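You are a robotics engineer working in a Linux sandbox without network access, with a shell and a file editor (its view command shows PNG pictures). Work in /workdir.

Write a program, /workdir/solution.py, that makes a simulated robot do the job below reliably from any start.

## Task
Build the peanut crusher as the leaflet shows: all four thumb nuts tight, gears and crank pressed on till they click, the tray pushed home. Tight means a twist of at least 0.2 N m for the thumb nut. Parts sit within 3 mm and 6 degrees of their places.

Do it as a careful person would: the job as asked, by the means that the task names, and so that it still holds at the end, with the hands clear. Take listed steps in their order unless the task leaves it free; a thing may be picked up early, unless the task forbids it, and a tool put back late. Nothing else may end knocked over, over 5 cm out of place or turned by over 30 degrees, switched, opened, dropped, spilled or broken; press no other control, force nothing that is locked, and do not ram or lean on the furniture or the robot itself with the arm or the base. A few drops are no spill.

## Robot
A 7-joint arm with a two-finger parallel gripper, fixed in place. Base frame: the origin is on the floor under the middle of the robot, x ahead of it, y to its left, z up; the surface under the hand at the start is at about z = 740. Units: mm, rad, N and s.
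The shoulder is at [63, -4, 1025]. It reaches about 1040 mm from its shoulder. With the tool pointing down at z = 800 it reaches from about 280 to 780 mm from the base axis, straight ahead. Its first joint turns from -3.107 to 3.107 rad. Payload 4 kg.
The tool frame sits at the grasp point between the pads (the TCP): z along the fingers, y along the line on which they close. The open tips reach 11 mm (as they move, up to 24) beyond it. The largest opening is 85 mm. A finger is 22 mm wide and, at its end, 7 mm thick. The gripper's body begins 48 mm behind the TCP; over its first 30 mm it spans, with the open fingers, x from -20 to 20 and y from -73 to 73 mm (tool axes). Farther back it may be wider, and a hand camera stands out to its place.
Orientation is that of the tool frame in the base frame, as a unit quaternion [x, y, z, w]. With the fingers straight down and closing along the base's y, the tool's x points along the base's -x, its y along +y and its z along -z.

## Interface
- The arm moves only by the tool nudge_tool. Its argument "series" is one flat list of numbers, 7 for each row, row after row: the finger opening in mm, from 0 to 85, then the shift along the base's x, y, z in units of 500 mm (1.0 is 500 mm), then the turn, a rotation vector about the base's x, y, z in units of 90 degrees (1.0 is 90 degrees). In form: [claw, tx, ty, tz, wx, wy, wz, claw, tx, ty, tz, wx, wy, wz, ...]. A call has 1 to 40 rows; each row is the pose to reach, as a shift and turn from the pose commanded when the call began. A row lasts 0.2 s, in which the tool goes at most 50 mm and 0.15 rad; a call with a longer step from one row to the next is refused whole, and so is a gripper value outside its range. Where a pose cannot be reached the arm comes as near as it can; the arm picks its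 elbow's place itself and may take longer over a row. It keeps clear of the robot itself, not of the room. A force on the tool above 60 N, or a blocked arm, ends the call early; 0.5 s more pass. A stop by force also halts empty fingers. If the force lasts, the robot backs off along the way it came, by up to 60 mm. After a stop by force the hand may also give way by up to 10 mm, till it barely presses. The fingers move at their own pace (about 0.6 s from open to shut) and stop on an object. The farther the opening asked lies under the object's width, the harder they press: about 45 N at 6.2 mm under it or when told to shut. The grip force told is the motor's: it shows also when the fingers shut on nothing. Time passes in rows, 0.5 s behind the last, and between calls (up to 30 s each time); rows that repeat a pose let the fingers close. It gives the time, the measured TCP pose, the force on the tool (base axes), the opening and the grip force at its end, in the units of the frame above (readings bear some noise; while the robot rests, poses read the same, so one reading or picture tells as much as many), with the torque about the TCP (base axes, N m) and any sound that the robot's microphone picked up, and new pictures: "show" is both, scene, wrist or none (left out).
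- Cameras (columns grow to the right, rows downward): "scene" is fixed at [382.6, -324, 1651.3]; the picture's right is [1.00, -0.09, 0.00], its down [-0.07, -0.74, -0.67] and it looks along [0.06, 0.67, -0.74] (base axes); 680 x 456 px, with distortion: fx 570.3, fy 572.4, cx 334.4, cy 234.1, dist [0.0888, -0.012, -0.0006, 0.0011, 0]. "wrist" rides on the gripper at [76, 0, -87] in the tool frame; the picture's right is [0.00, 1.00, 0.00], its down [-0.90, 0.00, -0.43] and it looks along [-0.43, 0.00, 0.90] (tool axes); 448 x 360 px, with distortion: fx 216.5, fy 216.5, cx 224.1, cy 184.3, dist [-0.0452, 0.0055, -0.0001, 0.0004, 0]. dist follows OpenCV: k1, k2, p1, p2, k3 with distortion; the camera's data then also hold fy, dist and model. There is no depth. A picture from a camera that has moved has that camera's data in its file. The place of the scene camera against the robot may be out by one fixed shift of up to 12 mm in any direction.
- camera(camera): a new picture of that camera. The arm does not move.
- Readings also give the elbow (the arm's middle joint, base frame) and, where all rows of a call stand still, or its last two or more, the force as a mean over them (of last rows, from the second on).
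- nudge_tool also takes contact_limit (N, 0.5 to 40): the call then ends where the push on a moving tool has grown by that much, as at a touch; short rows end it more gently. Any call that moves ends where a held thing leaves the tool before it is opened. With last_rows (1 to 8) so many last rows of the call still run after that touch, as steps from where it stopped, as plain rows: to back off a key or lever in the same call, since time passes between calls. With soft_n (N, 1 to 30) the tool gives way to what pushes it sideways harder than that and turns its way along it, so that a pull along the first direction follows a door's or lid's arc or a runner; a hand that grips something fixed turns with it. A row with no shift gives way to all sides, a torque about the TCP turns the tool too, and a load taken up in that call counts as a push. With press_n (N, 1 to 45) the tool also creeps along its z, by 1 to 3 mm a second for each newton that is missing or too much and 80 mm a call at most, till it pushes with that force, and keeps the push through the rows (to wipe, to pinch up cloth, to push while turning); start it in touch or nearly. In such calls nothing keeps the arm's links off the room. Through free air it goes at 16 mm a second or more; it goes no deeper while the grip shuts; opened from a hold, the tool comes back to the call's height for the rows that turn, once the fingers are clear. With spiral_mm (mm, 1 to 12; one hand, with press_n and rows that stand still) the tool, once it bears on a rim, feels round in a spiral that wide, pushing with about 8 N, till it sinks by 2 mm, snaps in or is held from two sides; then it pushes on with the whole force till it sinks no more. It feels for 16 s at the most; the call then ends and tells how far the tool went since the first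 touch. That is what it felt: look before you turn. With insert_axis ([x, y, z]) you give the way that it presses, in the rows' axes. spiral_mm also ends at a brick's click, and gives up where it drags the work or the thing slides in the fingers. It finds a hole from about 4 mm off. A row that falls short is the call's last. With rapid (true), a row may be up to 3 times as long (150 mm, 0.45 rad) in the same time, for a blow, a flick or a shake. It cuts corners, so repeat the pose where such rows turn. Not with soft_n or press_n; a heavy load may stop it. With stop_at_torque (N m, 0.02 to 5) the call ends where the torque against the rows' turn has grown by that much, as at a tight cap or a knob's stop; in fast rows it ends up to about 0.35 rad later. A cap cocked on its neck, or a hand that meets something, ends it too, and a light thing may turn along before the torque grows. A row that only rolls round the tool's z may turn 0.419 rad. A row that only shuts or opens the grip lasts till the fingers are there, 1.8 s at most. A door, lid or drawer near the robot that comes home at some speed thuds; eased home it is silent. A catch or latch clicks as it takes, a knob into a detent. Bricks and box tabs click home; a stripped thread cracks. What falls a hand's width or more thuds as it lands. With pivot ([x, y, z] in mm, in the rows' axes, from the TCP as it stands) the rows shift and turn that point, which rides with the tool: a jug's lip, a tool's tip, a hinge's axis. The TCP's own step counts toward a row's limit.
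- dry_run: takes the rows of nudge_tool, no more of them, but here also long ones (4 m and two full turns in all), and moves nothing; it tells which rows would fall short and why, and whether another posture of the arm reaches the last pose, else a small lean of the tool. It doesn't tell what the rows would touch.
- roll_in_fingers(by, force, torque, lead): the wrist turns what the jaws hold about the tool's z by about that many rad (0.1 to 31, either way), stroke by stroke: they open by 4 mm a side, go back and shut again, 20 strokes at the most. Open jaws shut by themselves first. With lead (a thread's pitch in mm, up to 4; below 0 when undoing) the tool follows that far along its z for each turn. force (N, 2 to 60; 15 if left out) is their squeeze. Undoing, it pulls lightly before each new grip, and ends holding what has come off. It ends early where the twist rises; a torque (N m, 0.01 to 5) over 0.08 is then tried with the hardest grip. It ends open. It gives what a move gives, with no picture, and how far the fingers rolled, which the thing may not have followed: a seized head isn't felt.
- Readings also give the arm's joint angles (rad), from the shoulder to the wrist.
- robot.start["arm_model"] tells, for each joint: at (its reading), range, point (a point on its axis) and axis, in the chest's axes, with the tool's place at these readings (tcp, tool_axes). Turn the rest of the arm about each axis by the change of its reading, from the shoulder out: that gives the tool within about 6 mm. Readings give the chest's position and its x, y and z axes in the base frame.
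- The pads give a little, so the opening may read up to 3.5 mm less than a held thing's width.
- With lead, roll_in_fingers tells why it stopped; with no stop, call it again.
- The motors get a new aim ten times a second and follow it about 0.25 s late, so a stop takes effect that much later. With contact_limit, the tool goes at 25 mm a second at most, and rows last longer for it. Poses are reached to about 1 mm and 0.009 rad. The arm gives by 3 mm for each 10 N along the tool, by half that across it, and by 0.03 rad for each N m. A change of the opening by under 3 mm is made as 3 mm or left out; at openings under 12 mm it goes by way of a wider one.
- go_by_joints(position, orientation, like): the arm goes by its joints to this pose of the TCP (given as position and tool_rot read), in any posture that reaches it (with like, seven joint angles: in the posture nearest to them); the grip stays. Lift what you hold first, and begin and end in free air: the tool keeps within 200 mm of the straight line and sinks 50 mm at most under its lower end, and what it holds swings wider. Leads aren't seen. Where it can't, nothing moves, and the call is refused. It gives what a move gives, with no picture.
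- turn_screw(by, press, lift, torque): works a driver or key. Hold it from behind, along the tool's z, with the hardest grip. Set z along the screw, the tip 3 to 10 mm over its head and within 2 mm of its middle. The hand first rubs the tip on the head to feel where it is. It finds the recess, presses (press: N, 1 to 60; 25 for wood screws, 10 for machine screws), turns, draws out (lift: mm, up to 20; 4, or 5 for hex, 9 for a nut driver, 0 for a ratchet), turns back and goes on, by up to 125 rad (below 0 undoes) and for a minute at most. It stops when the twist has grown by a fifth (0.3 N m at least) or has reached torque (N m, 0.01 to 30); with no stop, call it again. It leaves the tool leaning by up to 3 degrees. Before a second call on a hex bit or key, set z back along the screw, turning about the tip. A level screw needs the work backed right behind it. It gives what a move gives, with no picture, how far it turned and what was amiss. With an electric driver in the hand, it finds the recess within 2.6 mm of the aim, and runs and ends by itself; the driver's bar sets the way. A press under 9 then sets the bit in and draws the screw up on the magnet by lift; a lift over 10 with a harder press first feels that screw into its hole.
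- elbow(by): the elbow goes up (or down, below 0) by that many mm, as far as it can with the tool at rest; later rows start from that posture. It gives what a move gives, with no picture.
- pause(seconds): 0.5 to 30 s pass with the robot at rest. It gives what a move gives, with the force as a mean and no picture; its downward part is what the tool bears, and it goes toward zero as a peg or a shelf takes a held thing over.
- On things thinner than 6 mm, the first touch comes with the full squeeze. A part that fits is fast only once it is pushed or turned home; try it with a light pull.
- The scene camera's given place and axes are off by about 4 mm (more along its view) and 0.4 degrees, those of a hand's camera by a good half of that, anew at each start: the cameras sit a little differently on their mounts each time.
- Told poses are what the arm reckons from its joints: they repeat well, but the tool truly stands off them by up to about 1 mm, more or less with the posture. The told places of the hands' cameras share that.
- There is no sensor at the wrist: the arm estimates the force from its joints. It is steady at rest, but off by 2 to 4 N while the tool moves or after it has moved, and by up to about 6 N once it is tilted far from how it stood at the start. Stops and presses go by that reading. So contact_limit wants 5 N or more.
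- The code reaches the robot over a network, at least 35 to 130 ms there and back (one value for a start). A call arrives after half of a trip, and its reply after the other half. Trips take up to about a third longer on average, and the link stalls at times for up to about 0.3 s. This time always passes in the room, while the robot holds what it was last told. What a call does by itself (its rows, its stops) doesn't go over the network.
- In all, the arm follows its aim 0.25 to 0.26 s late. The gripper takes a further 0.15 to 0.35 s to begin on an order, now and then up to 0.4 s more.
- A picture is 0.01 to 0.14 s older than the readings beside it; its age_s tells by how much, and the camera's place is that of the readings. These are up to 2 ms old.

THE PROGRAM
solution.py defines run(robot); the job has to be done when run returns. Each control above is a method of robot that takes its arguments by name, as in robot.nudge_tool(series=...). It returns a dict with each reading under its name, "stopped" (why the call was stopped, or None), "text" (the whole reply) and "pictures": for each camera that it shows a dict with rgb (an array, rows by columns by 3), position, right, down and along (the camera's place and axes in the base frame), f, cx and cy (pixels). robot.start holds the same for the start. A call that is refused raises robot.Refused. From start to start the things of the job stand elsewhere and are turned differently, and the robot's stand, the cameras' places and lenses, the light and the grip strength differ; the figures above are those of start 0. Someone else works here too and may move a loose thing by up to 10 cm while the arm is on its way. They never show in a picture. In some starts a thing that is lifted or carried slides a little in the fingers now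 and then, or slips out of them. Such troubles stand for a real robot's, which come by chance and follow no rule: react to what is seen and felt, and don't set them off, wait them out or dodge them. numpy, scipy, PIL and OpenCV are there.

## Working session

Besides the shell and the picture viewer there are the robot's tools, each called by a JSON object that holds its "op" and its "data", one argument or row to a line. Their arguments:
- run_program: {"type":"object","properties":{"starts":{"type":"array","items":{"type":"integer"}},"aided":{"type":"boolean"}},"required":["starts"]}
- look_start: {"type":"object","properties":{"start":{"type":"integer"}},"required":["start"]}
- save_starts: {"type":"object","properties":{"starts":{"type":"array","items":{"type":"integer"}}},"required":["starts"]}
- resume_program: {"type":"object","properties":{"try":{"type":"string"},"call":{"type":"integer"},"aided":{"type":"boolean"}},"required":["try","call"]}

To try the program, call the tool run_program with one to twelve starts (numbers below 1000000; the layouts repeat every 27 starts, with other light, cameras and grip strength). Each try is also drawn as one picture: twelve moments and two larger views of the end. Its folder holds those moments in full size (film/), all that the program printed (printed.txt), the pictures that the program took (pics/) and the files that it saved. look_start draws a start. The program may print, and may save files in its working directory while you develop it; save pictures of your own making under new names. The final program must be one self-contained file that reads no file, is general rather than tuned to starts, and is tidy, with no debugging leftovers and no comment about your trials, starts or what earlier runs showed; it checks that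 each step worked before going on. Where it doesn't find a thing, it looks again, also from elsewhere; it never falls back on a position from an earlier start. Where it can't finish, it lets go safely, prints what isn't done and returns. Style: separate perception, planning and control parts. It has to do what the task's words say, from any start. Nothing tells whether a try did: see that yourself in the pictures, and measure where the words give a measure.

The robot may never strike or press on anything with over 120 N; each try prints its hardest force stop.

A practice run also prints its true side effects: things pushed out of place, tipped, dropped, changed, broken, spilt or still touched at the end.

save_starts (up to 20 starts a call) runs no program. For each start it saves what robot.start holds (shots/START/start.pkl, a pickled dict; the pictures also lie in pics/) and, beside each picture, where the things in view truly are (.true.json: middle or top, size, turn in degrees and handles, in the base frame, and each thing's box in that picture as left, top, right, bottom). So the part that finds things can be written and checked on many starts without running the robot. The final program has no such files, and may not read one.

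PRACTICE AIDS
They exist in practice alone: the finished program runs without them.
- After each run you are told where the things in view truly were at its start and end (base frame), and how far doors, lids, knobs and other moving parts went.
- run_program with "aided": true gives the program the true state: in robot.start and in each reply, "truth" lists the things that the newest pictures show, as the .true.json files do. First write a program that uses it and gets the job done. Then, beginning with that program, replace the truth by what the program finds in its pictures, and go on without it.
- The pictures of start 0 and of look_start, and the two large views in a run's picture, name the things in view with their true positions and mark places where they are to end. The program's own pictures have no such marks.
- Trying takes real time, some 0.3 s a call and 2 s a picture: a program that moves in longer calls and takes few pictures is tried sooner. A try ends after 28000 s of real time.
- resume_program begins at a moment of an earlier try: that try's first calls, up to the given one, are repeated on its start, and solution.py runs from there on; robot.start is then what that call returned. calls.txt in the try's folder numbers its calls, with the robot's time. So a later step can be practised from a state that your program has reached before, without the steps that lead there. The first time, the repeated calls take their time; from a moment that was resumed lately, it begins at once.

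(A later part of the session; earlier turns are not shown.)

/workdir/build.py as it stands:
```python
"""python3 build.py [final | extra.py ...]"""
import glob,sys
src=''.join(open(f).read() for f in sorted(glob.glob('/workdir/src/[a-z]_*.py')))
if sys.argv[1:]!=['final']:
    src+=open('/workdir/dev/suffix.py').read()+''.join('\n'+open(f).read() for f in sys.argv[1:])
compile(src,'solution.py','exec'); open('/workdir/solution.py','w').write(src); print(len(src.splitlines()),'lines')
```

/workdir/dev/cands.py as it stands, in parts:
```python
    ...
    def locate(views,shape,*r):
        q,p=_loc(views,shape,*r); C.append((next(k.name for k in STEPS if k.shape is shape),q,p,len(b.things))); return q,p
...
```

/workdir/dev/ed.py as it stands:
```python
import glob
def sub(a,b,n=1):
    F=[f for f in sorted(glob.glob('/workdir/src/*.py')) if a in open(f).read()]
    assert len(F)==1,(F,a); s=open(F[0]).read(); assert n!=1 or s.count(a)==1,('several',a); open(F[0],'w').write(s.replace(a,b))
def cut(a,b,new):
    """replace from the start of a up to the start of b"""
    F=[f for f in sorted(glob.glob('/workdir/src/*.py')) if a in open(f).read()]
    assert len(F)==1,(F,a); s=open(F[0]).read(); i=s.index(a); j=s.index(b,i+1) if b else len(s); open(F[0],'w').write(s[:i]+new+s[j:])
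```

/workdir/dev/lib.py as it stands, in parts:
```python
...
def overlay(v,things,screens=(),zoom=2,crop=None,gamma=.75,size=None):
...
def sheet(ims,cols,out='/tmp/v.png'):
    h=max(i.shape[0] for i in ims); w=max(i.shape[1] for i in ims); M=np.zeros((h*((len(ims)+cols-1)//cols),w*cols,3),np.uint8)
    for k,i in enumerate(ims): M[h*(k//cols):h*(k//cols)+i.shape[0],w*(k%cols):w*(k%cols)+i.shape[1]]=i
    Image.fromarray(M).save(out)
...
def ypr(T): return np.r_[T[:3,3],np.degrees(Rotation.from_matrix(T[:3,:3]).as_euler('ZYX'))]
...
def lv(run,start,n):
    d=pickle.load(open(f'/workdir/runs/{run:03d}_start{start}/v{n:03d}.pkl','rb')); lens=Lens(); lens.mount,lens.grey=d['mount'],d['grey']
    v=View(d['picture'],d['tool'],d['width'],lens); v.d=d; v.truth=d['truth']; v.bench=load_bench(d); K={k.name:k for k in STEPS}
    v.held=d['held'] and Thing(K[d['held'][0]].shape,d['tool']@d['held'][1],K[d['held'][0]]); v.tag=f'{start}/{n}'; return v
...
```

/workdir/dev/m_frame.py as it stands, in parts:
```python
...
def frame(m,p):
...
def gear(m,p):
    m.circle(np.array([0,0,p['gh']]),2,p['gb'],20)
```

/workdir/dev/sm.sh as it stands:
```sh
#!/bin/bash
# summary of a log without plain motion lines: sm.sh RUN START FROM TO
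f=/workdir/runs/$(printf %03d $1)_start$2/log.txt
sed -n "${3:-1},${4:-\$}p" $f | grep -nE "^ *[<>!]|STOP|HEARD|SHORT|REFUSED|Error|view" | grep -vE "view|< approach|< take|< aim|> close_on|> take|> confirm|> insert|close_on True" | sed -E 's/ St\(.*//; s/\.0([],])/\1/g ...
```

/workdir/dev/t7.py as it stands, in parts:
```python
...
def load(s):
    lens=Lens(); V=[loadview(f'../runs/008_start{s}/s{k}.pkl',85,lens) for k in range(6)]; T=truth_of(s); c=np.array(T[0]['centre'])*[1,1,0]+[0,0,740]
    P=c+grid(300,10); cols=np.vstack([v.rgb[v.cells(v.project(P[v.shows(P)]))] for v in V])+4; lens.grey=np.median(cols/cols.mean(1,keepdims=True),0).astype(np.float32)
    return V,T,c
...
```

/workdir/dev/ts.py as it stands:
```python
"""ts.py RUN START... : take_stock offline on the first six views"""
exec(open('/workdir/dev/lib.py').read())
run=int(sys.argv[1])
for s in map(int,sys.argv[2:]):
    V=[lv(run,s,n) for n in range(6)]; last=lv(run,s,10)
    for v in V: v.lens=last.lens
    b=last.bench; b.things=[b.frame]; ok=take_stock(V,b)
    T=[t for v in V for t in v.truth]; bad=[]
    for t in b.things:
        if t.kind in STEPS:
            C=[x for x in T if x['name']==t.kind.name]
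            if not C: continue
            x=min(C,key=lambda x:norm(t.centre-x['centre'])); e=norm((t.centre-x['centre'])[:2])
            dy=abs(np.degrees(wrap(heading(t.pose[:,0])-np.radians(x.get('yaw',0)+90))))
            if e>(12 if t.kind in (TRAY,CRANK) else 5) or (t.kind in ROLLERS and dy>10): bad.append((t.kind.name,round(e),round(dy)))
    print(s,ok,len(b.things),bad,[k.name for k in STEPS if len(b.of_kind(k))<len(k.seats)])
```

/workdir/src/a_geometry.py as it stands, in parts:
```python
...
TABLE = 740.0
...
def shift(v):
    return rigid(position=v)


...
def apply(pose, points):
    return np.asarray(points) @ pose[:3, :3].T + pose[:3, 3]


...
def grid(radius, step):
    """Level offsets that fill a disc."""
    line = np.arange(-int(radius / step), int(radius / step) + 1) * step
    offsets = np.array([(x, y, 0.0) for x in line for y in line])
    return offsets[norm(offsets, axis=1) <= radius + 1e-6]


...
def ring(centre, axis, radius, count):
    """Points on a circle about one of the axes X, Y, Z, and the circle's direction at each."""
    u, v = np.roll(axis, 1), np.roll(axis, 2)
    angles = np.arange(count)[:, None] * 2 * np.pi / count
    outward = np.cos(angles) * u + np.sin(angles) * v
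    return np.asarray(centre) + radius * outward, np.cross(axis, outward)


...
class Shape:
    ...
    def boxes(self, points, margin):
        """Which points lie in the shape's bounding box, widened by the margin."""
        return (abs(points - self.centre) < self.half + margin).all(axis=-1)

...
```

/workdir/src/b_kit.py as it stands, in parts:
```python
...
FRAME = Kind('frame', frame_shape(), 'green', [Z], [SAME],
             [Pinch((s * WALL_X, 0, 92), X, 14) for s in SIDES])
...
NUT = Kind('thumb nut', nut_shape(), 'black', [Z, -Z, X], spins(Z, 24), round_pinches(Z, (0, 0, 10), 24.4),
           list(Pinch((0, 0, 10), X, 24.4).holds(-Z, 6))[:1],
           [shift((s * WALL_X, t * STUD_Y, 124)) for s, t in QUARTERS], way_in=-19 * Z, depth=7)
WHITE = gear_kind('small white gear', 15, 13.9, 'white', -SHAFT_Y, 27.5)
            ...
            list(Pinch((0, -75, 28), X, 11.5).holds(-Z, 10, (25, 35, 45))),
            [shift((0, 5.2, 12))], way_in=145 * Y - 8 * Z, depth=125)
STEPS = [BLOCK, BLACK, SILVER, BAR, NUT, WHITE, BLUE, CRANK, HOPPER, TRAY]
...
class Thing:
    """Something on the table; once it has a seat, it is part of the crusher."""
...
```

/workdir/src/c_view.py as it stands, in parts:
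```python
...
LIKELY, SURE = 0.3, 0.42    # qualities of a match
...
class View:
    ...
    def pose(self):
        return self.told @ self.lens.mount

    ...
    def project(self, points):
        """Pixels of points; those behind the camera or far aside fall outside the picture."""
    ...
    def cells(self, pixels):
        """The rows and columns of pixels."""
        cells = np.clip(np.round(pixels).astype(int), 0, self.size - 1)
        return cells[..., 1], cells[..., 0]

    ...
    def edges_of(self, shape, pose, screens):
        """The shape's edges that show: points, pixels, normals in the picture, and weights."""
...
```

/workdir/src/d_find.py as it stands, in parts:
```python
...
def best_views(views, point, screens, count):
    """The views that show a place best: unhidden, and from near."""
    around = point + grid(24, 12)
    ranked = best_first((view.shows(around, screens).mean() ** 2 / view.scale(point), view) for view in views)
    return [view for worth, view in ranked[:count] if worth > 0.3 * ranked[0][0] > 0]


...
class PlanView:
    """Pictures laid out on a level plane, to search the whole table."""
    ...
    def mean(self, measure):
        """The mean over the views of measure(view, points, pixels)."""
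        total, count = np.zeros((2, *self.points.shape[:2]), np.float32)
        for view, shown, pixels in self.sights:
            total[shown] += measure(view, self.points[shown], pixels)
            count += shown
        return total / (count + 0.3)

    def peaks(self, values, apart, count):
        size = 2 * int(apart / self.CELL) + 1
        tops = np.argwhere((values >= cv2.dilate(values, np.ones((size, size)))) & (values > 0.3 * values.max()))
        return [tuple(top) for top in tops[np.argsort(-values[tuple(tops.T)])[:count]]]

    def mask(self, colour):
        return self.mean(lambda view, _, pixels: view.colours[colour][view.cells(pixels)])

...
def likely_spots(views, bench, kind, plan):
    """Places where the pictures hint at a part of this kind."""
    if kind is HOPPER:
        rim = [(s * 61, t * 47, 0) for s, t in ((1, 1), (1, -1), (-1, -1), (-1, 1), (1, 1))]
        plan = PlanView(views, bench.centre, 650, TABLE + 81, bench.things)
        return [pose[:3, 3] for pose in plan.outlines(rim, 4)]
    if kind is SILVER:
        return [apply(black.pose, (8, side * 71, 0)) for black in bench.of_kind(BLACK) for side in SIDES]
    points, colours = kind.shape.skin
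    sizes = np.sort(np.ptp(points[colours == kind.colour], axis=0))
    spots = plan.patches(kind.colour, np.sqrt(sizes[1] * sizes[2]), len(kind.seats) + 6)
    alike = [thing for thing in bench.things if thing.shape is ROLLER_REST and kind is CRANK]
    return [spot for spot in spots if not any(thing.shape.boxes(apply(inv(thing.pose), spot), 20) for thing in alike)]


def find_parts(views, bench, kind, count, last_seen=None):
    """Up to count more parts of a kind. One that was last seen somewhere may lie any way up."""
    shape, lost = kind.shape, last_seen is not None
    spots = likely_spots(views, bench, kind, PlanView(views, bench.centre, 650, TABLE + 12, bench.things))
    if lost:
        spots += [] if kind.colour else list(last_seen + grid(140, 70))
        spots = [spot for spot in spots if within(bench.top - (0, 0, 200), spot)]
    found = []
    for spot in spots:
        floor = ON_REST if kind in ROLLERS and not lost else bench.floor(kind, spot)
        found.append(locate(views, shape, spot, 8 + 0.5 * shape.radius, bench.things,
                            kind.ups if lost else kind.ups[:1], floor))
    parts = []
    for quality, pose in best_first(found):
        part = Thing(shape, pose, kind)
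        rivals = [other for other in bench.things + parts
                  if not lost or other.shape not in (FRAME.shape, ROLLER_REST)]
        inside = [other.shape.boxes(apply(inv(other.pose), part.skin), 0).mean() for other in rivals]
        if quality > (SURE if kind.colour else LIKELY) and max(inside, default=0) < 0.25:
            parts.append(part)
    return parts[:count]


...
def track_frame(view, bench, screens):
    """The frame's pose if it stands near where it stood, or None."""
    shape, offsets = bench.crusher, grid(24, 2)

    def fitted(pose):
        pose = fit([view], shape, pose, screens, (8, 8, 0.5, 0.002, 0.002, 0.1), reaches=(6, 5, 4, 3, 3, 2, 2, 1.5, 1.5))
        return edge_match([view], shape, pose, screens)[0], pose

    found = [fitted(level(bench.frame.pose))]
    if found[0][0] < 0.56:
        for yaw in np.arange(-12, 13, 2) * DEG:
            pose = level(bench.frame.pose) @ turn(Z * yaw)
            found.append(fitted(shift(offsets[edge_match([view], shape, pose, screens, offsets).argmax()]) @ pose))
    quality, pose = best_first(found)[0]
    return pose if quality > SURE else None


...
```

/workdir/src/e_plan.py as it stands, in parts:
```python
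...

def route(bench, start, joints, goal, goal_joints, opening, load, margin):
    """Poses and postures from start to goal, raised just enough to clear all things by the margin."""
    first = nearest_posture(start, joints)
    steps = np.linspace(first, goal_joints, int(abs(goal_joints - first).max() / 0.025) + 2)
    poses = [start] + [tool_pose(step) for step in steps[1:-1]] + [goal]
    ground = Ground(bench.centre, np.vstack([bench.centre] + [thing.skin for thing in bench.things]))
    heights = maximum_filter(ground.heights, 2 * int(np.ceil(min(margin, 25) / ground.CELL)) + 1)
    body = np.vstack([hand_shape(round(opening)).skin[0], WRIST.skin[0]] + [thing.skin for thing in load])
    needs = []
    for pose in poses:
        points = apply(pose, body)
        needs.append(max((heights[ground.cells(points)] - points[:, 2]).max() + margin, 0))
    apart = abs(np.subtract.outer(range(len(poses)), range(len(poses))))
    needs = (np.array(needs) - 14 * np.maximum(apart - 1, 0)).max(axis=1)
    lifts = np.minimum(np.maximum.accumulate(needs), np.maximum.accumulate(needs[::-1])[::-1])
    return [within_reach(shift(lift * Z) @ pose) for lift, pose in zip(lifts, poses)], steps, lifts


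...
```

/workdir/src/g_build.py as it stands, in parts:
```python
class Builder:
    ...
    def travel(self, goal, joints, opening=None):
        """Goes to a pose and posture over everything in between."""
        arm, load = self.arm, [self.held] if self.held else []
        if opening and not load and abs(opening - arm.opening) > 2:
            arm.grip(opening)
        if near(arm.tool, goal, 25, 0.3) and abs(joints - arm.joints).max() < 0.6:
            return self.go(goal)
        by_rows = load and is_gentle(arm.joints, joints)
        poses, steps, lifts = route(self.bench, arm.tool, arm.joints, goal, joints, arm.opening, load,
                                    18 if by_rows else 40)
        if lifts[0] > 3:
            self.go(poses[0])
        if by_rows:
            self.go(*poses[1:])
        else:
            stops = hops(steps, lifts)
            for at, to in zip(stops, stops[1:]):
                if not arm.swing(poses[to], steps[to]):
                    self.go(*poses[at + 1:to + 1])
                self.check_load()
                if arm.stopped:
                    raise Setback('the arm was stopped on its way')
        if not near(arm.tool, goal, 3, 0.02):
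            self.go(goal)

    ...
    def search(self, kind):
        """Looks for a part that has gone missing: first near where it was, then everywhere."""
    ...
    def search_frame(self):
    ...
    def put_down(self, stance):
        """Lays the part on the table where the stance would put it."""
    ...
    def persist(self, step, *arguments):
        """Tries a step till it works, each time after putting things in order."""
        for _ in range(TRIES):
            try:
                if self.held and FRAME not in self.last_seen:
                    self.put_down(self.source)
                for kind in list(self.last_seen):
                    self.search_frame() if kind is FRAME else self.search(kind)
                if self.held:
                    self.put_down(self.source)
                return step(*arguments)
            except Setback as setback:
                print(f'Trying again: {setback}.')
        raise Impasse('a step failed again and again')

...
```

View /tmp/v.png

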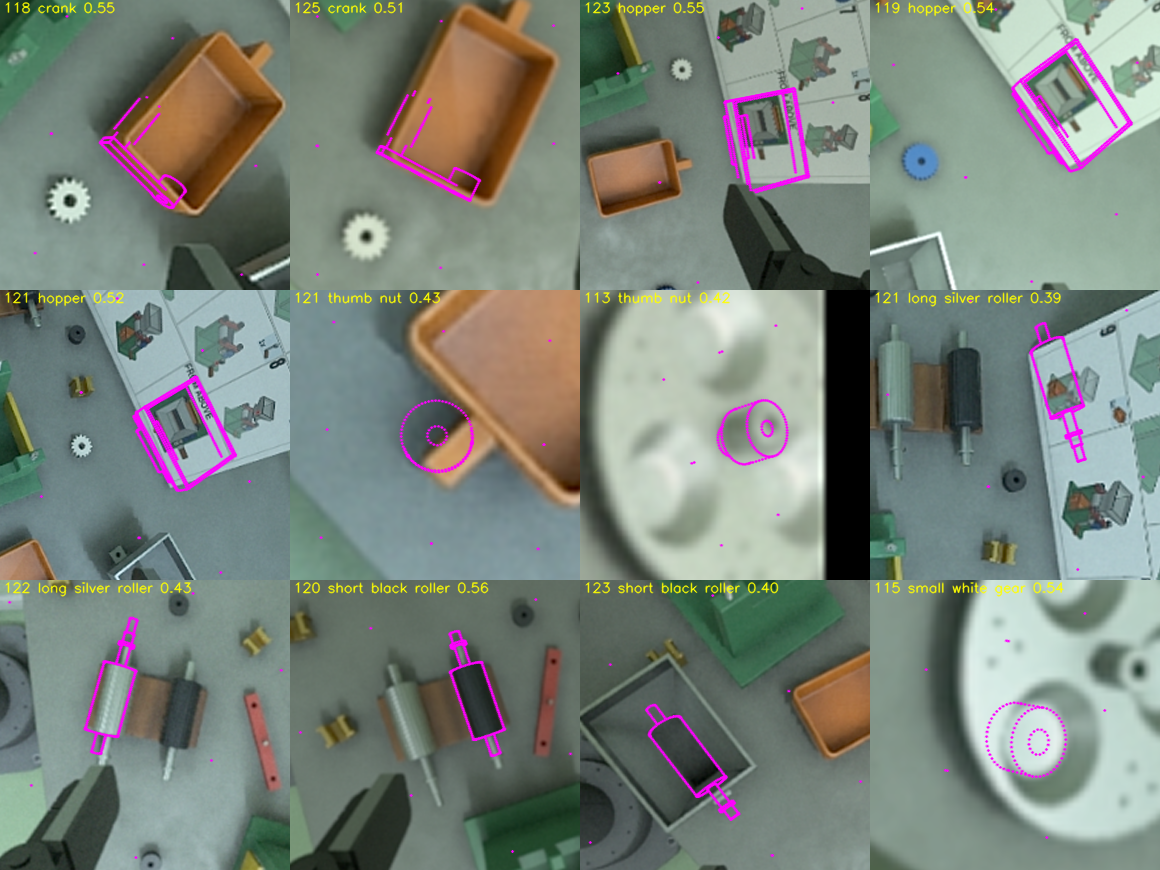

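```bash
cd /workdir/dev; cat > /tmp/t.py <<'EOF'
exec(open('/workdir/dev/lib.py').read())
s=118
V=[lv(27,s,n) for n in range(6)]; last=lv(27,s,11)
for v in V: v.lens=last.lens
b=last.bench; b.things=[t for t in b.things if t.kind is not NUT]
plan=PlanView(V,b.centre,650,TABLE+12,b.things)
for spot in likely_spots(V,b,NUT,plan):
    q,p=locate(V,NUT.shape,spot,8+.5*NUT.shape.radius,b.things); part=Thing(NUT.shape,p)
    print(spot,round(q,2),[(o.kind and o.kind.name,round(x,2)) for o in b.things if (x:=o.shape.boxes(apply(inv(o.pose), part.skin), 0).mean())>0])
print([ypr(t.pose) for t in b.things if t.kind is None])
m=plan.mask('black')
sheet([overlay(V[k],b.things,b.things,1.3) for k in (1,2)],2)
EOF
python3 /tmp/t.py
```

```text
[263.79 442.67 752.  ] 0.84 []
[247.79 510.67 752.  ] 0.84 []
[355.79 558.67 752.  ] 0.77 []
[691.79 122.67 752.  ] 0.29 []
[467.79 218.67 752.  ] 0.23 [('frame', np.float64(0.02))]
[743.79 190.67 752.  ] 0.26 [('catch tray', np.float64(0.09))]
[ 199.79 -125.33  752.  ] 0.26 []
[1011.79 -153.33  752.  ] 0.32 []
[ -8.21 454.67 752.  ] 0.19 []
[483.79 314.67 752.  ] 0.76 []
[array([748.69, 329.49, 741.57, -42.28,  -0.63,  -0.23]), array([334.08, 303.25, 740.27, -43.44,   0.02,   0.  ])]
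```

View /tmp/v.png

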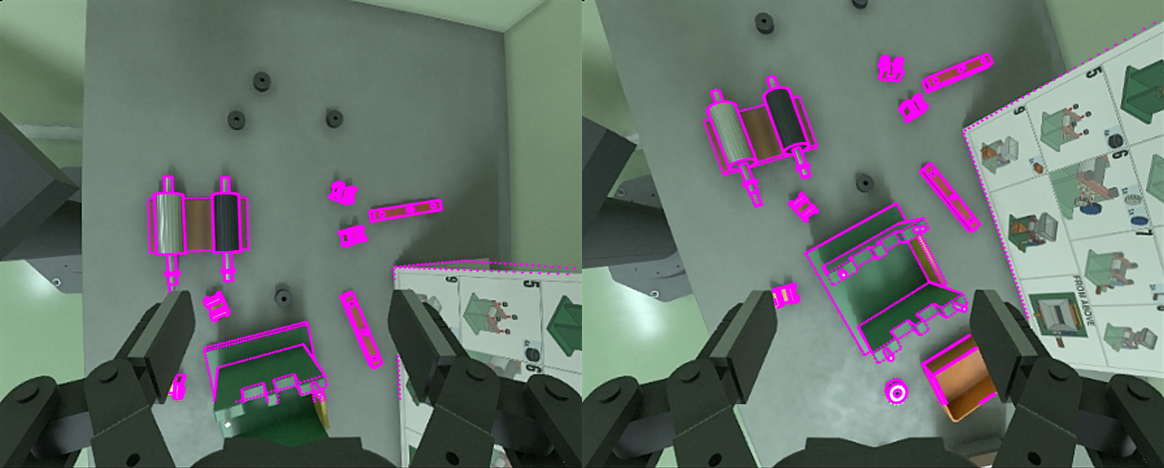

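```bash
cd /workdir/dev; cat > /tmp/t.py <<'EOF'
exec(open('/workdir/dev/lib.py').read())
Tr,Fa=[],[]
for f in sorted(glob.glob('/workdir/cands/*.pkl')):
    run,s=map(int,os.path.basename(f)[:-4].split('_')); C,things=pickle.load(open(f,'rb'))
    V=[lv(run,s,n) for n in range(6)]; last=lv(run,s,10)
    for v in V: v.lens=last.lens
    c=[np.array(t['centre']) for v in V for t in v.truth if t['name']==WHITE.name][0]
    for n,q,p,_ in C:
        if n==WHITE.name and q>.38:
            r=[]
            for v in best_views(V,p[:3,3],[],3):
                g=v.rgb.mean(2); val=lambda P:g[v.cells(v.project(apply(p,P)))]
                r.append(val(grid(3,1.5)+6*Z).mean()/np.median(val(ring(6*Z,Z,10,16)[0])))
            (Tr if norm((p[:3,3]-c)[:2])<8 else Fa).append((round(float(np.mean(r)),2),round(float(q),2),s))
print(sorted(Tr)[::-1][:8]); print(sorted(Fa)[:10])
EOF
python3 /tmp/t.py
```

```text
[(0.36, 0.7, 113), (0.34, 0.66, 124), (0.34, 0.51, 115), (0.3, 0.59, 120), (0.29, 0.57, 120), (0.28, 0.68, 122), (0.28, 0.58, 123), (0.26, 0.72, 119)]
[(1.0, 0.51, 126), (1.01, 0.39, 115), (1.01, 0.42, 120), (1.01, 0.51, 126), (1.01, 0.54, 122), (1.01, 0.58, 120), (1.01, 0.59, 120), (1.02, 0.48, 114), (1.02, 0.54, 115), (1.03, 0.5, 118)]
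```

```bash
cd /workdir/dev; python3 - <<'EOF'
from ed import *
sub('''def find_parts(views, bench, kind, count''','''def has_bore(views, gear):
    """Whether a gear that lies flat is dark in its middle, as other bright round things are not."""
    def brightness(view, points):
        return np.median(view.rgb[view.cells(view.project(points))])

    top = gear.centre + 6 * Z
    return abs(gear.pose[2, 2]) < 0.9 or any(
        brightness(view, top + grid(3, 1.5)) < 0.75 * brightness(view, ring(top, Z, 10, 16)[0])
        for view in best_views(views, top, (), 2))


def find_parts(views, bench, kind, count''')
sub('''        if quality > (SURE if kind.colour else LIKELY) and max(inside, default=0) < 0.25:
''','''        real = quality > (SURE if kind.colour else LIKELY) and (kind is not WHITE or has_bore(views, part))
        if real and max(inside, default=0) < 0.25:
''')
sub("len(kind.seats) + 6)","5 * len(kind.seats) + 4)")
sub("(values > 0.3 * values.max())","(values > 0.12 * values.max())")
EOF
cat > helper.py <<'EOF'
"""helper.py RUN... : loose things that moved between views without being held"""
import sys,glob,pickle,re,numpy as np
for run in sys.argv[1:]:
  for d in sorted(glob.glob(f'/workdir/runs/{int(run):03d}_*')):
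    L=open(d+'/log.txt').read().split('\n'); t=0; T={}; act=''; 
    for l in L:
        m=re.search(r'#\d+ t(\d+)',l)
        if m: t=int(m[1])
        m=re.search(r'> (take|drag|survey) ?([a-z ]*)',l)
        if m: act=m[1]+' '+m[2]
        m=re.search(r' view (\d+)|^view (\d+)',l)
        if m: T[int(m[1] or m[2])]=(t,act)
    known={}; out=[]; held=set()
    for n in sorted(T):
        v=pickle.load(open(f'{d}/v{n:03d}.pkl','rb'))
        if v['held']: held.add(v['held'][0])
        for x in v['truth'] or ():
            c=np.array(x['centre']); K=known.setdefault(x['name'],[])
            if c[2]>812: continue
            k=[k for k in K if np.linalg.norm(k[0]-c)<12]
            if k: k[0][1]=n; continue
            if n>5 and K and x['name'] not in held and x['name'] not in('crusher frame','steamer plate','leaflet'):
                k=min(K,key=lambda k:np.linalg.norm(k[0]-c) if k[1]<n else 999); dist=np.linalg.norm(k[0]-c)
                if dist<115: out.append(f"{x['name']} {dist:.0f}mm t{T[k[1]][0]}..{T[n][0]} ({T[n][1]})")
            K.append([c,n])
    print(d[-12:],out,'slips',sum('left the tool' in l for l in L))
EOF
python3 helper.py 24 25 26 27
```

```text
024_start113 ['thumb nut 66mm t474..498 (take thumb nut)'] slips 0
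024_start114 [] slips 1
024_start115 [] slips 0
024_start116 [] slips 0
024_start117 ['catch tray 22mm t75..91 (drag )'] slips 0
025_start118 ['bearing block 67mm t110..130 (take bearing block)'] slips 0
025_start119 [] slips 1
025_start120 [] slips 0
025_start121 [] slips 0
025_start122 [] slips 0
025_start123 [] slips 0
026_start118 [] slips 0
026_start120 [] slips 0
026_start124 [] slips 0
026_start125 [] slips 0
026_start126 [] slips 0
026_start127 [] slips 0
027_start118 [] slips 0
027_start124 [] slips 0
027_start125 [] slips 0
027_start126 [] slips 2
027_start127 [] slips 0
```

```bash
cd /workdir/dev; for f in ../runs/02[457]_*/log.txt; do echo -n "$(basename $(dirname $f)): "; grep -E "^! " $f | sed -E 's/^! //; s/Setback //' | uniq -c | tr -s ' ' | tr '\n' ';' | cut -c1-260; echo; done; n=$(grep -n "left the tool" ../runs/027_start126/log.txt | cut -d: -f1); for k in $n; do ./sm.sh 27 126 $((k-14)) $((k+50)) 150 | head -16; echo; done
```

```text
024_start113:  2 arrange the frame is not where it was; 1 fit the thumb nut was missed; 1 fit the frame is not where it was; 1 fit the thumb nut is not where it was; 1 search Impasse can't find a thumb nut;

024_start114:  1 fit a part slipped out of the fingers; 1 fit the frame is not where it was; 1 fit Impasse there is no room to work on the frame;

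024_start115:  1 arrange the frame is not where it was; 1 fit the bearing block was missed; 1 fit the frame is not where it was; 5 put_down the arm did not get through;

024_start116:  2 arrange the frame is not where it was; 1 fit the thumb nut did not take on its stud; 1 search Impasse can't find a thumb nut;

024_start117:  1 arrange the frame is not where it was; 1 fit the clamp bar is not where it was; 1 fit the clamp bar was missed; 1 fit Impasse can't get hold of a clamp bar;

025_start118:  1 fit the bearing block was missed; 1 fit the crank is not at its seat; 1 fit can't settle on a way to take the crank; 1 fit the crank was missed; 3 fit can't settle on a way to take the crank;

025_start119:  1 fit the bearing block has slid in the fingers; 1 put_down a part slipped out of the fingers; 1 fit Impasse can't get hold of a bearing block;

025_start120:  1 fit the bearing block is not where it was; 1 fit the crank was missed; 1 fit the crank is not at its seat; 2 fit the crank was missed; 2 fit can't settle on a way to take the crank;

025_start121:  1 fit the small white gear is out of reach; 1 fit the crank is not at its seat; 1 search Impasse can't find a crank;

025_start122:  1 arrange the frame is not where it was; 1 fit the small white gear is not at its seat; 1 search Impasse can't find a small white gear;

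025_start123:  4 fit the crank was missed; 1 fit the crank is not at its seat; 1 fit can't settle on a way to take the crank;

027_start118:  1 survey Impasse can't find all parts;

027_start124:  1 fit the frame is not where it was; 1 search_frame the arm did not get through; 1 fit the frame is not where it was; 1 search_frame the arm did not get through; 2 fit the frame is not where it was;

027_start125:  2 fit the frame is not where it was; 1 search_frame Impasse can't find the frame;

027_start126:  2 fit a part slipped out of the fingers; 2 fit the frame is not where it was; 1 search_frame the arm did not get through; 1 fit the frame is not where it was; 1 search_frame the arm did not get through; 1 fit the frame is not where it was;

027_start127:  4 fit the frame is not where it was; 1 search_frame Impasse can't find the frame;

5: < sight [559.8,121.7,740.1,-0.1,0,0] q 0.74 moved [0.2,-1.6,-0.1]  yaw 96.0 err [-0.2,-0.3,0.6]
15: #220 t582 18r o17 d[-107.1,-451.7,122.8] err[105.4,192.3,-62.2] p[558.1,-137.8,858.7] F[0.7,-0.1,1.6] w17.6 STOP r 10: the held thing left the too
16: ! insert Setback a part slipped out of the fingers
17:! fit Setback a part slipped out of the fingers
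18:> search thumb nut
25: < find_parts [thumb nut@[569.2,-89.8,740.1,-0.2,0,0],thumb nut@[245.8,-157.1,752.3,-101.1,-90,172.3]] 
33:> fit thumb nut [50.5,-48,124,0,0,0]
39: < sight [569.2,-90,740.4,-5.4,0,0] q 0.76 moved [0.2,0.1,-0.1]  yaw 64.0 err [-0.8,0,0.9]
49: #242 t635 12r o17 d[-116.6,-240,124.3] err[69,96.6,-28.5] p[521.7,-233.5,894.4] F[1.3,0.6,0] w17.6 STOP r 7: the held thing left the tool; the com
50: ! insert Setback a part slipped out of the fingers
51:! fit Setback a part slipped out of the fingers
52:> search thumb nut
59: < find_parts [thumb nut@[580,-163.3,740,0.1,0,0],thumb nut@[630.9,-452,752.3,63.4,-90,-1.3]] 

5: < sight [569.2,-90,740.4,-5.4,0,0] q 0.76 moved [0.2,0.1,-0.1]  yaw 64.0 err [-0.8,0,0.9]
15: #242 t635 12r o17 d[-116.6,-240,124.3] err[69,96.6,-28.5] p[521.7,-233.5,894.4] F[1.3,0.6,0] w17.6 STOP r 7: the held thing left the tool; the com
16: ! insert Setback a part slipped out of the fingers
17:! fit Setback a part slipped out of the fingers
18:> search thumb nut
25: < find_parts [thumb nut@[580,-163.3,740,0.1,0,0],thumb nut@[630.9,-452,752.3,63.4,-90,-1.3]] 
34:> fit thumb nut [50.5,-48,124,0,0,0]
40: < sight [579.6,-163.4,740.5,1.1,0,0.1] q 0.82 moved [0.5,0,0]  yaw 26.0 err [-0.4,0.6,1]
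53: < track_grip [0,0,28.4,90,0,179.6] q 0.73 slid [0.1,-0.05,-0.19] [0,-0.4,0]
54: < track_frame [517.7,-354.7,740.7,-156.8,0.1,-0.1] q 0.67  yaw -157.0 err [-0.4,0.1,1.2]
57: #269 t694 5r o17 d[-0.1,0.1,-14] err[-0.1,0,8.9] {'contact_limit': 6} p[452.1,-330.7,899] F[0.9,0.5,1.4] w24.8 STOP r 4: touch
58: > tighten
61: #272 t878 roll_in_fingers6.51 {'by': 31,'lead': 1.1,'torque': 0.3} p[451.8,-330.7,895.7] F[0.3,-0.1,1.1] w36.7 STOP the twist at the wrist rose to
```

```bash
cd /workdir/dev; python3 - <<'EOF'
from ed import *
sub('''    """The frame's pose if it stands near where it stood, or None."""
    shape, offsets = bench.crusher, grid(24, 2)
''','''    """The frame's pose if it stands near where it stood, or None; a view that barely shows it changes nothing."""
    shape, offsets = bench.crusher, grid(24, 2)
    if view.edges_of(shape, bench.frame.pose, screens)[3].sum() < 400:
        return bench.frame.pose
''')
sub('''        if lifts[0] > 3:
''','''        if lifts[0] > 3:
''')
sub('''        poses, steps, lifts = route(self.bench, arm.tool, arm.joints, goal, joints, arm.opening, load,
                                    18 if by_rows else 40)
''','''        floor = TABLE + 205 * (FRAME in self.last_seen)
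        poses, steps, lifts = route(self.bench, arm.tool, arm.joints, goal, joints, arm.opening, load,
                                    18 if by_rows else 40, floor)
''')
sub('''def route(bench, start, joints, goal, goal_joints, opening, load, margin):
    """Poses and postures from start to goal, raised just enough to clear all things by the margin."""''','''def route(bench, start, joints, goal, goal_joints, opening, load, margin, floor):
    """Poses and postures from start to goal, raised just enough to clear the floor and all things by the margin."""''')
sub('''    heights = maximum_filter(ground.heights, 2 * int(np.ceil(min(margin, 25) / ground.CELL)) + 1)
''','''    heights = maximum_filter(np.maximum(ground.heights, floor), 2 * int(np.ceil(min(margin, 25) / ground.CELL)) + 1)
''')
sub('''                if self.held and FRAME not in self.last_seen:
                    self.put_down(self.source)
                for kind in list(self.last_seen):
                    self.search_frame() if kind is FRAME else self.search(kind)
                if self.held:
                    self.put_down(self.source)
''','''                if self.held:
                    self.put_down(self.source)
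                for kind in list(self.last_seen):
                    self.search_frame() if kind is FRAME else self.search(kind)
''')
sub("[shift((0, 5.2, 12))], way_in=145 * Y - 8 * Z, depth=125)","[shift((0, 5.2, 13))], way_in=145 * Y - 7 * Z, depth=125)")
EOF
cat > /tmp/t.py <<'EOF'
exec(open('/workdir/dev/lib.py').read())
import re
for s in (124,125,126,127):
    L=open(f'/workdir/runs/027_start{s}/log.txt').read().split('\n'); out=[]
    for i,l in enumerate(L):
        if '< track_frame' in l:
            n=int(re.search(r'view (\d+)',' '.join(L[i-2:i]))[1]); v=lv(27,s,n)
            out.append((int(v.edges_of(v.bench.crusher,v.bench.frame.pose,[v.held] if v.held else [])[3].sum()),(re.search(r' q ([\d.]+)',l) or [0,'N'])[1],n))
    print(s,sorted(out)[:9], min(o[1] for o in out))
EOF
python3 /tmp/t.py; cd ..; python3 build.py; for s in 124 125 126 127; do grep -m1 -B1 -A3 "> fit catch" runs/027_start$s/log.txt | grep -oE "#[0-9]+" | head -1; done; (cd dev; nohup python3 ts.py 27 118 > /tmp/a.log 2>&1 &)
```

```text
124 [(0, 'N', 68), (0, 'N', 73), (0, 'N', 79), (0, 'N', 84), (1418, '0.63', 65), (1435, '0.69', 56), (1679, '0.68', 25), (1775, '0.75', 51), (1792, '0.68', 36)] 0.45
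125 [(9, 'N', 74), (14, 'N', 79), (1201, '0.65', 71), (1666, '0.72', 25), (1802, '0.72', 39), (1804, '0.70', 60), (1831, '0.71', 13), (2008, '0.75', 16), (2010, '0.47', 65)] 0.47
126 [(4, 'N', 88), (7, 'N', 98), (9, 'N', 83), (12, 'N', 93), (1256, '0.66', 78), (1525, '0.70', 66), (1662, '0.74', 27), (1791, '0.74', 39), (1795, '0.78', 61)] 0.49
127 [(0, 'N', 70), (0, 'N', 80), (4, 'N', 65), (9, 'N', 75), (563, '0.56', 62), (1635, '0.74', 43), (1749, '0.71', 25), (1835, '0.74', 13), (1840, '0.79', 63)] 0.43
2082 lines
#359
#409
#347
```

{"op": "run_program", "data": {
  "starts": [128,129,130,131,132,133],
  "aided": true
}}

```text
start 128: the program ran to its end; ended at 1556 s after 427 calls; force stops 0; side effects: none; picture: runs/028_start128/film.png
truly, at the start (base frame, mm): crusher frame middle [635.0, 177.0, 805.0], turned -49.0 degrees; bearing block middle [454.0, 28.0, 752.0], turned 64.0 degrees; bearing block middle [336.0, 413.0, 752.0], turned 106.0 degrees; bearing block middle [155.0, 332.0, 752.0], turned -138.0 degrees; bearing block middle [516.0, 365.0, 752.0], turned -126.0 degrees; long silver roller middle [412.0, 242.0, 765.0], turned -135.0 degrees; short black roller middle [457.0, 299.0, 765.0], turned -135.0 degrees; clamp bar middle [549.0, 259.0, 751.0], turned -45.0 degrees; clamp bar middle [521.0, 543.0, 751.0], turned -141.0 degrees; hopper middle [945.0, 58.0, 780.0], turned -146.0 degrees; catch tray middle [752.0, 8.0, 760.0], turned -139.0 degrees; thumb nut middle [454.0, 123.0, 747.0], turned 102.0 degrees; thumb nut middle [308.0, 263.0, 747.0], turned -122.0 degrees; thumb nut middle [363.0, 182.0, 747.0], turned -148.0 degrees; thumb nut middle [365.0, 539.0, 747.0], turned 120.0 degrees; small white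 gear middle [542.0, -31.0, 746.0], turned -86.0 degrees
truly, at the end (base frame, mm): crusher frame middle [639.0, 176.0, 805.0], turned -112.0 degrees; bearing block middle [603.0, 136.0, 840.0], turned 68.0 degrees; bearing block middle [641.0, 230.0, 840.0], turned -112.0 degrees; long silver roller middle [616.0, 169.0, 841.0], turned 158.0 degrees; short black roller middle [654.0, 163.0, 841.0], turned 158.0 degrees; clamp bar middle [620.0, 130.0, 863.0], turned -112.0 degrees; clamp bar middle [657.0, 223.0, 863.0], turned -112.0 degrees; hopper middle [639.0, 177.0, 901.0], turned -112.0 degrees; catch tray middle [630.0, 181.0, 772.0], turned -112.0 degrees; thumb nut middle [576.0, 148.0, 871.0], turned 17.0 degrees; thumb nut middle [702.0, 205.0, 871.0], turned -176.0 degrees; thumb nut middle [613.0, 241.0, 871.0], turned -166.0 degrees; thumb nut middle [665.0, 112.0, 871.0], turned 50.0 degrees; small white gear middle [596.0, 118.0, 841.0], turned -22.0 degrees; large blue gear middle [631.0, 105.0, 841.0], turned 158.0 degrees; crank middle [582.0, 86.0, 813.0], turned 158.0 degrees
The peanut crusher is built.

start 129: the program ran to its end; ended at 1793 s after 565 calls; force stops 0; side effects: none; picture: runs/028_start129/film.png
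truly, at the start (base frame, mm): crusher frame middle [558.0, 177.0, 805.0], turned -53.0 degrees; bearing block middle [671.0, 248.0, 752.0], turned 57.0 degrees; bearing block middle [314.0, 276.0, 752.0], turned -176.0 degrees; bearing block middle [446.0, 94.0, 752.0], turned 56.0 degrees; bearing block middle [163.0, 408.0, 752.0], turned -122.0 degrees; long silver roller middle [384.0, 334.0, 765.0], turned -116.0 degrees; short black roller middle [408.0, 403.0, 765.0], turned -116.0 degrees; clamp bar middle [540.0, 394.0, 751.0], turned -48.0 degrees; clamp bar middle [484.0, 607.0, 751.0], turned -119.0 degrees; hopper middle [801.0, -95.0, 780.0], turned 121.0 degrees; catch tray middle [731.0, 53.0, 760.0], turned 138.0 degrees; thumb nut middle [340.0, 195.0, 747.0], turned 132.0 degrees; thumb nut middle [273.0, 209.0, 747.0], turned -134.0 degrees; thumb nut middle [276.0, 452.0, 747.0], turned -106.0 degrees; thumb nut middle [411.0, 552.0, 747.0], turned 120.0 degrees; small white gear middle [643.0, -18.0, 746.0], turned 164.0 degrees
truly, at the end (base frame, mm): crusher frame middle [545.0, 201.0, 805.0], turned -106.0 degrees; bearing block middle [549.0, 147.0, 840.0], turned 74.0 degrees; bearing block middle [514.0, 157.0, 840.0], turned 74.0 degrees; long silver roller middle [523.0, 191.0, 841.0], turned 164.0 degrees; short black roller middle [561.0, 189.0, 841.0], turned 164.0 degrees; clamp bar middle [531.0, 153.0, 863.0], turned -106.0 degrees; clamp bar middle [558.0, 248.0, 863.0], turned -106.0 degrees; hopper middle [528.0, 205.0, 903.0], turned -104.0 degrees; catch tray middle [684.0, 51.0, 760.0], turned -160.0 degrees; thumb nut middle [605.0, 236.0, 871.0], turned 114.0 degrees; thumb nut middle [485.0, 166.0, 871.0],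 turned 180.0 degrees; thumb nut middle [577.0, 139.0, 871.0], turned 61.0 degrees; small white gear middle [508.0, 138.0, 841.0], turned -16.0 degrees; large blue gear middle [544.0, 129.0, 841.0], turned 164.0 degrees; crank middle [498.0, 105.0, 813.0], turned 164.0 degrees
Trying again: can't get at a catch tray.
Trying again: a part slipped out of the fingers.
Trying again: a part slipped out of the fingers.
Stopped: can't get hold of a catch tray.
Not done: catch tray.

start 130: the program ran to its end; ended at 1639 s after 480 calls; force stops 0; side effects: none; picture: runs/028_start130/film.png
truly, at the start (base frame, mm): crusher frame middle [688.0, 202.0, 805.0], turned -81.0 degrees; bearing block middle [636.0, -56.0, 752.0], turned 100.0 degrees; bearing block middle [378.0, 153.0, 752.0], turned -22.0 degrees; bearing block middle [667.0, 6.0, 752.0], turned 62.0 degrees; bearing block middle [471.0, 438.0, 752.0], turned 125.0 degrees; long silver roller middle [382.0, 270.0, 765.0], turned -160.0 degrees; short black roller middle [447.0, 303.0, 765.0], turned -160.0 degrees; clamp bar middle [331.0, 558.0, 751.0], turned -180.0 degrees; clamp bar middle [601.0, 377.0, 751.0], turned 125.0 degrees; hopper middle [1015.0, 10.0, 780.0], turned -150.0 degrees; catch tray middle [863.0, 89.0, 760.0], turned -47.0 degrees; thumb nut middle [516.0, 410.0, 747.0], turned -107.0 degrees; thumb nut middle [320.0, 405.0, 747.0], turned -15.0 degrees; thumb nut middle [434.0, 649.0, 747.0], turned 53.0 degrees; thumb nut middle [248.0, 386.0, 747.0], turned 131.0 degrees; small white gear middle [553.0, 119.0, 746.0], turned -103.0 degrees
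truly, at the end (base frame, mm): crusher frame middle [636.0, 189.0, 805.0], turned -91.0 degrees; bearing block middle [618.0, 239.0, 840.0], turned -90.0 degrees; bearing block middle [618.0, 139.0, 840.0], turned 90.0 degrees; long silver roller middle [618.0, 174.0, 841.0], turned 180.0 degrees; short black roller middle [655.0, 182.0, 841.0], turned 179.0 degrees; clamp bar middle [637.0, 239.0, 863.0], turned 89.0 degrees; clamp bar middle [636.0, 139.0, 863.0], turned 89.0 degrees; hopper middle [637.0, 190.0, 901.0], turned 89.0 degrees; catch tray middle [627.0, 190.0, 772.0], turned -91.0 degrees; thumb nut middle [684.0, 138.0, 871.0], turned -148.0 degrees; thumb nut middle [588.0, 139.0, 871.0], turned -75.0 degrees; thumb nut middle [589.0, 239.0, 871.0], turned -5.0 degrees; thumb nut middle [685.0, 238.0, 871.0], turned 74.0 degrees; small white gear middle [617.0, 119.0, 841.0], turned 0.0 degrees; large blue gear middle [654.0, 119.0, 841.0], turned 179.0 degrees; crank middle [617.0, 84.0, 813.0], turned 179.0 degrees
Trying again: the thumb nut was missed.
Trying again: the catch tray does not go in.
The peanut crusher is built.

start 131: the program ran to its end; ended at 236 s after 117 calls; force stops 0; side effects: none; picture: runs/028_start131/film.png
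truly, at the start (base frame, mm): crusher frame middle [630.0, 225.0, 805.0], turned -52.0 degrees; bearing block middle [280.0, 399.0, 752.0], turned -140.0 degrees; bearing block middle [250.0, 355.0, 752.0], turned -79.0 degrees; bearing block middle [435.0, 529.0, 752.0], turned 88.0 degrees; bearing block middle [489.0, 471.0, 752.0], turned -126.0 degrees; long silver roller middle [434.0, 302.0, 765.0], turned -119.0 degrees; short black roller middle [462.0, 370.0, 765.0], turned -119.0 degrees; clamp bar middle [538.0, 72.0, 751.0], turned 8.0 degrees; clamp bar middle [349.0, 618.0, 751.0], turned -58.0 degrees; hopper middle [1012.0, 158.0, 780.0], turned 107.0 degrees; catch tray middle [803.0, 51.0, 760.0], turned 32.0 degrees; thumb nut middle [599.0, 398.0, 747.0], turned 73.0 degrees; thumb nut middle [456.0, 158.0, 747.0], turned -118.0 degrees; thumb nut middle [396.0, 501.0, 747.0], turned -123.0 degrees; thumb nut middle [649.0, 430.0, 747.0], turned 43.0 degrees; small white gear middle [758.0, -105.0, 746.0], turned -38.0 degrees
truly, at the end (base frame, mm): crusher frame middle [624.0, 219.0, 805.0], turned -107.0 degrees; bearing block middle [656.0, 262.0, 840.0], turned -107.0 degrees; bearing block middle [592.0, 177.0, 840.0], turned -107.0 degrees; bearing block middle [514.0, 432.0, 750.0], turned 51.0 degrees; bearing block middle [628.0, 167.0, 840.0], turned -107.0 degrees; long silver roller middle [434.0, 302.0, 765.0], turned -119.0 degrees; short black roller middle [462.0, 370.0, 765.0], turned -119.0 degrees; clamp bar middle [538.0, 72.0, 751.0], turned 8.0 degrees; clamp bar middle [349.0, 618.0, 751.0], turned -58.0 degrees; hopper middle [1012.0, 158.0, 780.0], turned 107.0 degrees; catch tray middle [803.0, 51.0, 760.0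], turned 32.0 degrees; thumb nut middle [599.0, 398.0, 747.0], turned 73.0 degrees; thumb nut middle [456.0, 158.0, 747.0], turned -118.0 degrees; thumb nut middle [396.0, 501.0, 747.0], turned -123.0 degrees; thumb nut middle [649.0, 430.0, 747.0], turned 43.0 degrees; small white gear middle [758.0, -105.0, 746.0], turned -38.0 degrees
Trying again: a part slipped out of the fingers.
Stopped: can't get hold of a bearing block.
Not done: bearing block, short black roller, long silver roller, clamp bar, thumb nut, small white gear, large blue gear, crank, hopper, catch tray.

start 132: the program ran to its end; ended at 1523 s after 406 calls; force stops 0; side effects: none; picture: runs/028_start132/film.png
truly, at the start (base frame, mm): crusher frame middle [608.0, 52.0, 805.0], turned -130.0 degrees; bearing block middle [166.0, 365.0, 752.0], turned 3.0 degrees; bearing block middle [480.0, 383.0, 752.0], turned -176.0 degrees; bearing block middle [677.0, 176.0, 752.0], turned -105.0 degrees; bearing block middle [534.0, 199.0, 752.0], turned -93.0 degrees; long silver roller middle [373.0, 208.0, 765.0], turned -153.0 degrees; short black roller middle [433.0, 248.0, 765.0], turned -153.0 degrees; clamp bar middle [585.0, 287.0, 751.0], turned 70.0 degrees; clamp bar middle [557.0, 563.0, 751.0], turned -167.0 degrees; hopper middle [867.0, -99.0, 780.0], turned -46.0 degrees; catch tray middle [828.0, 62.0, 760.0], turned -44.0 degrees; thumb nut middle [588.0, 440.0, 747.0], turned 152.0 degrees; thumb nut middle [227.0, 282.0, 747.0], turned -138.0 degrees; thumb nut middle [296.0, 176.0, 747.0], turned -112.0 degrees; thumb nut middle [355.0, 393.0, 747.0], turned 147.0 degrees; small white gear middle [709.0, 228.0, 746.0], turned -51.0 degrees
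truly, at the end (base frame, mm): crusher frame middle [610.0, 54.0, 805.0], turned -130.0 degrees; bearing block middle [629.0, 105.0, 840.0], turned -130.0 degrees; bearing block middle [592.0, 4.0, 840.0], turned -130.0 degrees; bearing block middle [657.0, 81.0, 840.0], turned -130.0 degrees; bearing block middle [564.0, 27.0, 840.0], turned -130.0 degrees; short black roller middle [620.0, 37.0, 841.0], turned 140.0 degrees; clamp bar middle [578.0, 16.0, 863.0], turned 50.0 degrees; clamp bar middle [642.0, 93.0, 863.0], turned -130.0 degrees; hopper middle [611.0, 55.0, 901.0], turned -130.0 degrees; catch tray middle [790.0, 57.0, 760.0], turned -64.0 degrees; thumb nut middle [614.0, -15.0, 871.0], turned 94.0 degrees; thumb nut middle [679.0, 62.0, 871.0], turned 160.0 degrees; thumb nut middle [605.0, 124.0, 871.0], turned -156.0 degrees; thumb nut middle [541.0, 47.0, 871.0], turned 64.0 degrees; small white gear middle [551.0, 13.0, 841.0], turned -40.0 degrees; large blue gear middle [580.0, -11.0, 841.0], turned -40.0 degrees
Trying again: a part slipped out of the fingers.
Trying again: a part slipped out of the fingers.
Stopped: can't get hold of a catch tray.
Not done: catch tray.

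start 133: the program ran to its end; ended at 1696 s after 476 calls; force stops 0; side effects: none; picture: runs/028_start133/film.png
truly, at the start (base frame, mm): crusher frame middle [518.0, -267.0, 805.0], turned -176.0 degrees; bearing block middle [299.0, -162.0, 752.0], turned 21.0 degrees; bearing block middle [389.0, 53.0, 752.0], turned -9.0 degrees; bearing block middle [586.0, 43.0, 752.0], turned 83.0 degrees; bearing block middle [384.0, 155.0, 752.0], turned -55.0 degrees; long silver roller middle [379.0, -69.0, 765.0], turned 171.0 degrees; short black roller middle [451.0, -72.0, 765.0], turned 171.0 degrees; clamp bar middle [619.0, -94.0, 751.0], turned 27.0 degrees; clamp bar middle [490.0, 103.0, 751.0], turned 172.0 degrees; hopper middle [590.0, -668.0, 780.0], turned -27.0 degrees; catch tray middle [544.0, -482.0, 760.0], turned -178.0 degrees; thumb nut middle [306.0, -243.0, 747.0], turned 22.0 degrees; thumb nut middle [286.0, 81.0, 747.0], turned -129.0 degrees; thumb nut middle [619.0, 120.0, 747.0], turned 163.0 degrees; thumb nut middle [696.0, 202.0, 747.0], turned 133.0 degrees; small white gear middle [382.0, -326.0, 746.0], turned 169.0 degrees
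truly, at the end (base frame, mm): crusher frame middle [523.0, -268.0, 805.0], turned -176.0 degrees; bearing block middle [475.0, -290.0, 840.0], turned 4.0 degrees; short black roller middle [518.0, -287.0, 841.0], turned 94.0 degrees; clamp bar middle [573.0, -266.0, 863.0], turned 3.0 degrees; clamp bar middle [474.0, -272.0, 863.0], turned -176.0 degrees; hopper middle [525.0, -268.0, 901.0], turned 3.0 degrees; catch tray middle [524.0, -259.0, 772.0], turned -177.0 degrees; thumb nut middle [577.0, -313.0, 871.0], turned 9.0 degrees; thumb nut middle [477.0, -319.0, 871.0], turned 93.0 degrees; thumb nut middle [470.0, -224.0, 871.0], turned 64.0 degrees; small white gear middle [452.0, -254.0, 841.0], turned -87.0 degrees; large blue gear middle [455.0, -292.0, 841.0], turned 94.0 degrees; crank middle [417.0, -255.0, 813.0], turned 93.0 degrees
Trying again: the crank was missed.
Trying again: the crank was missed.
Trying again: the catch tray is not at its seat.
Stopped: can't find a catch tray.
Not done: catch tray.
```

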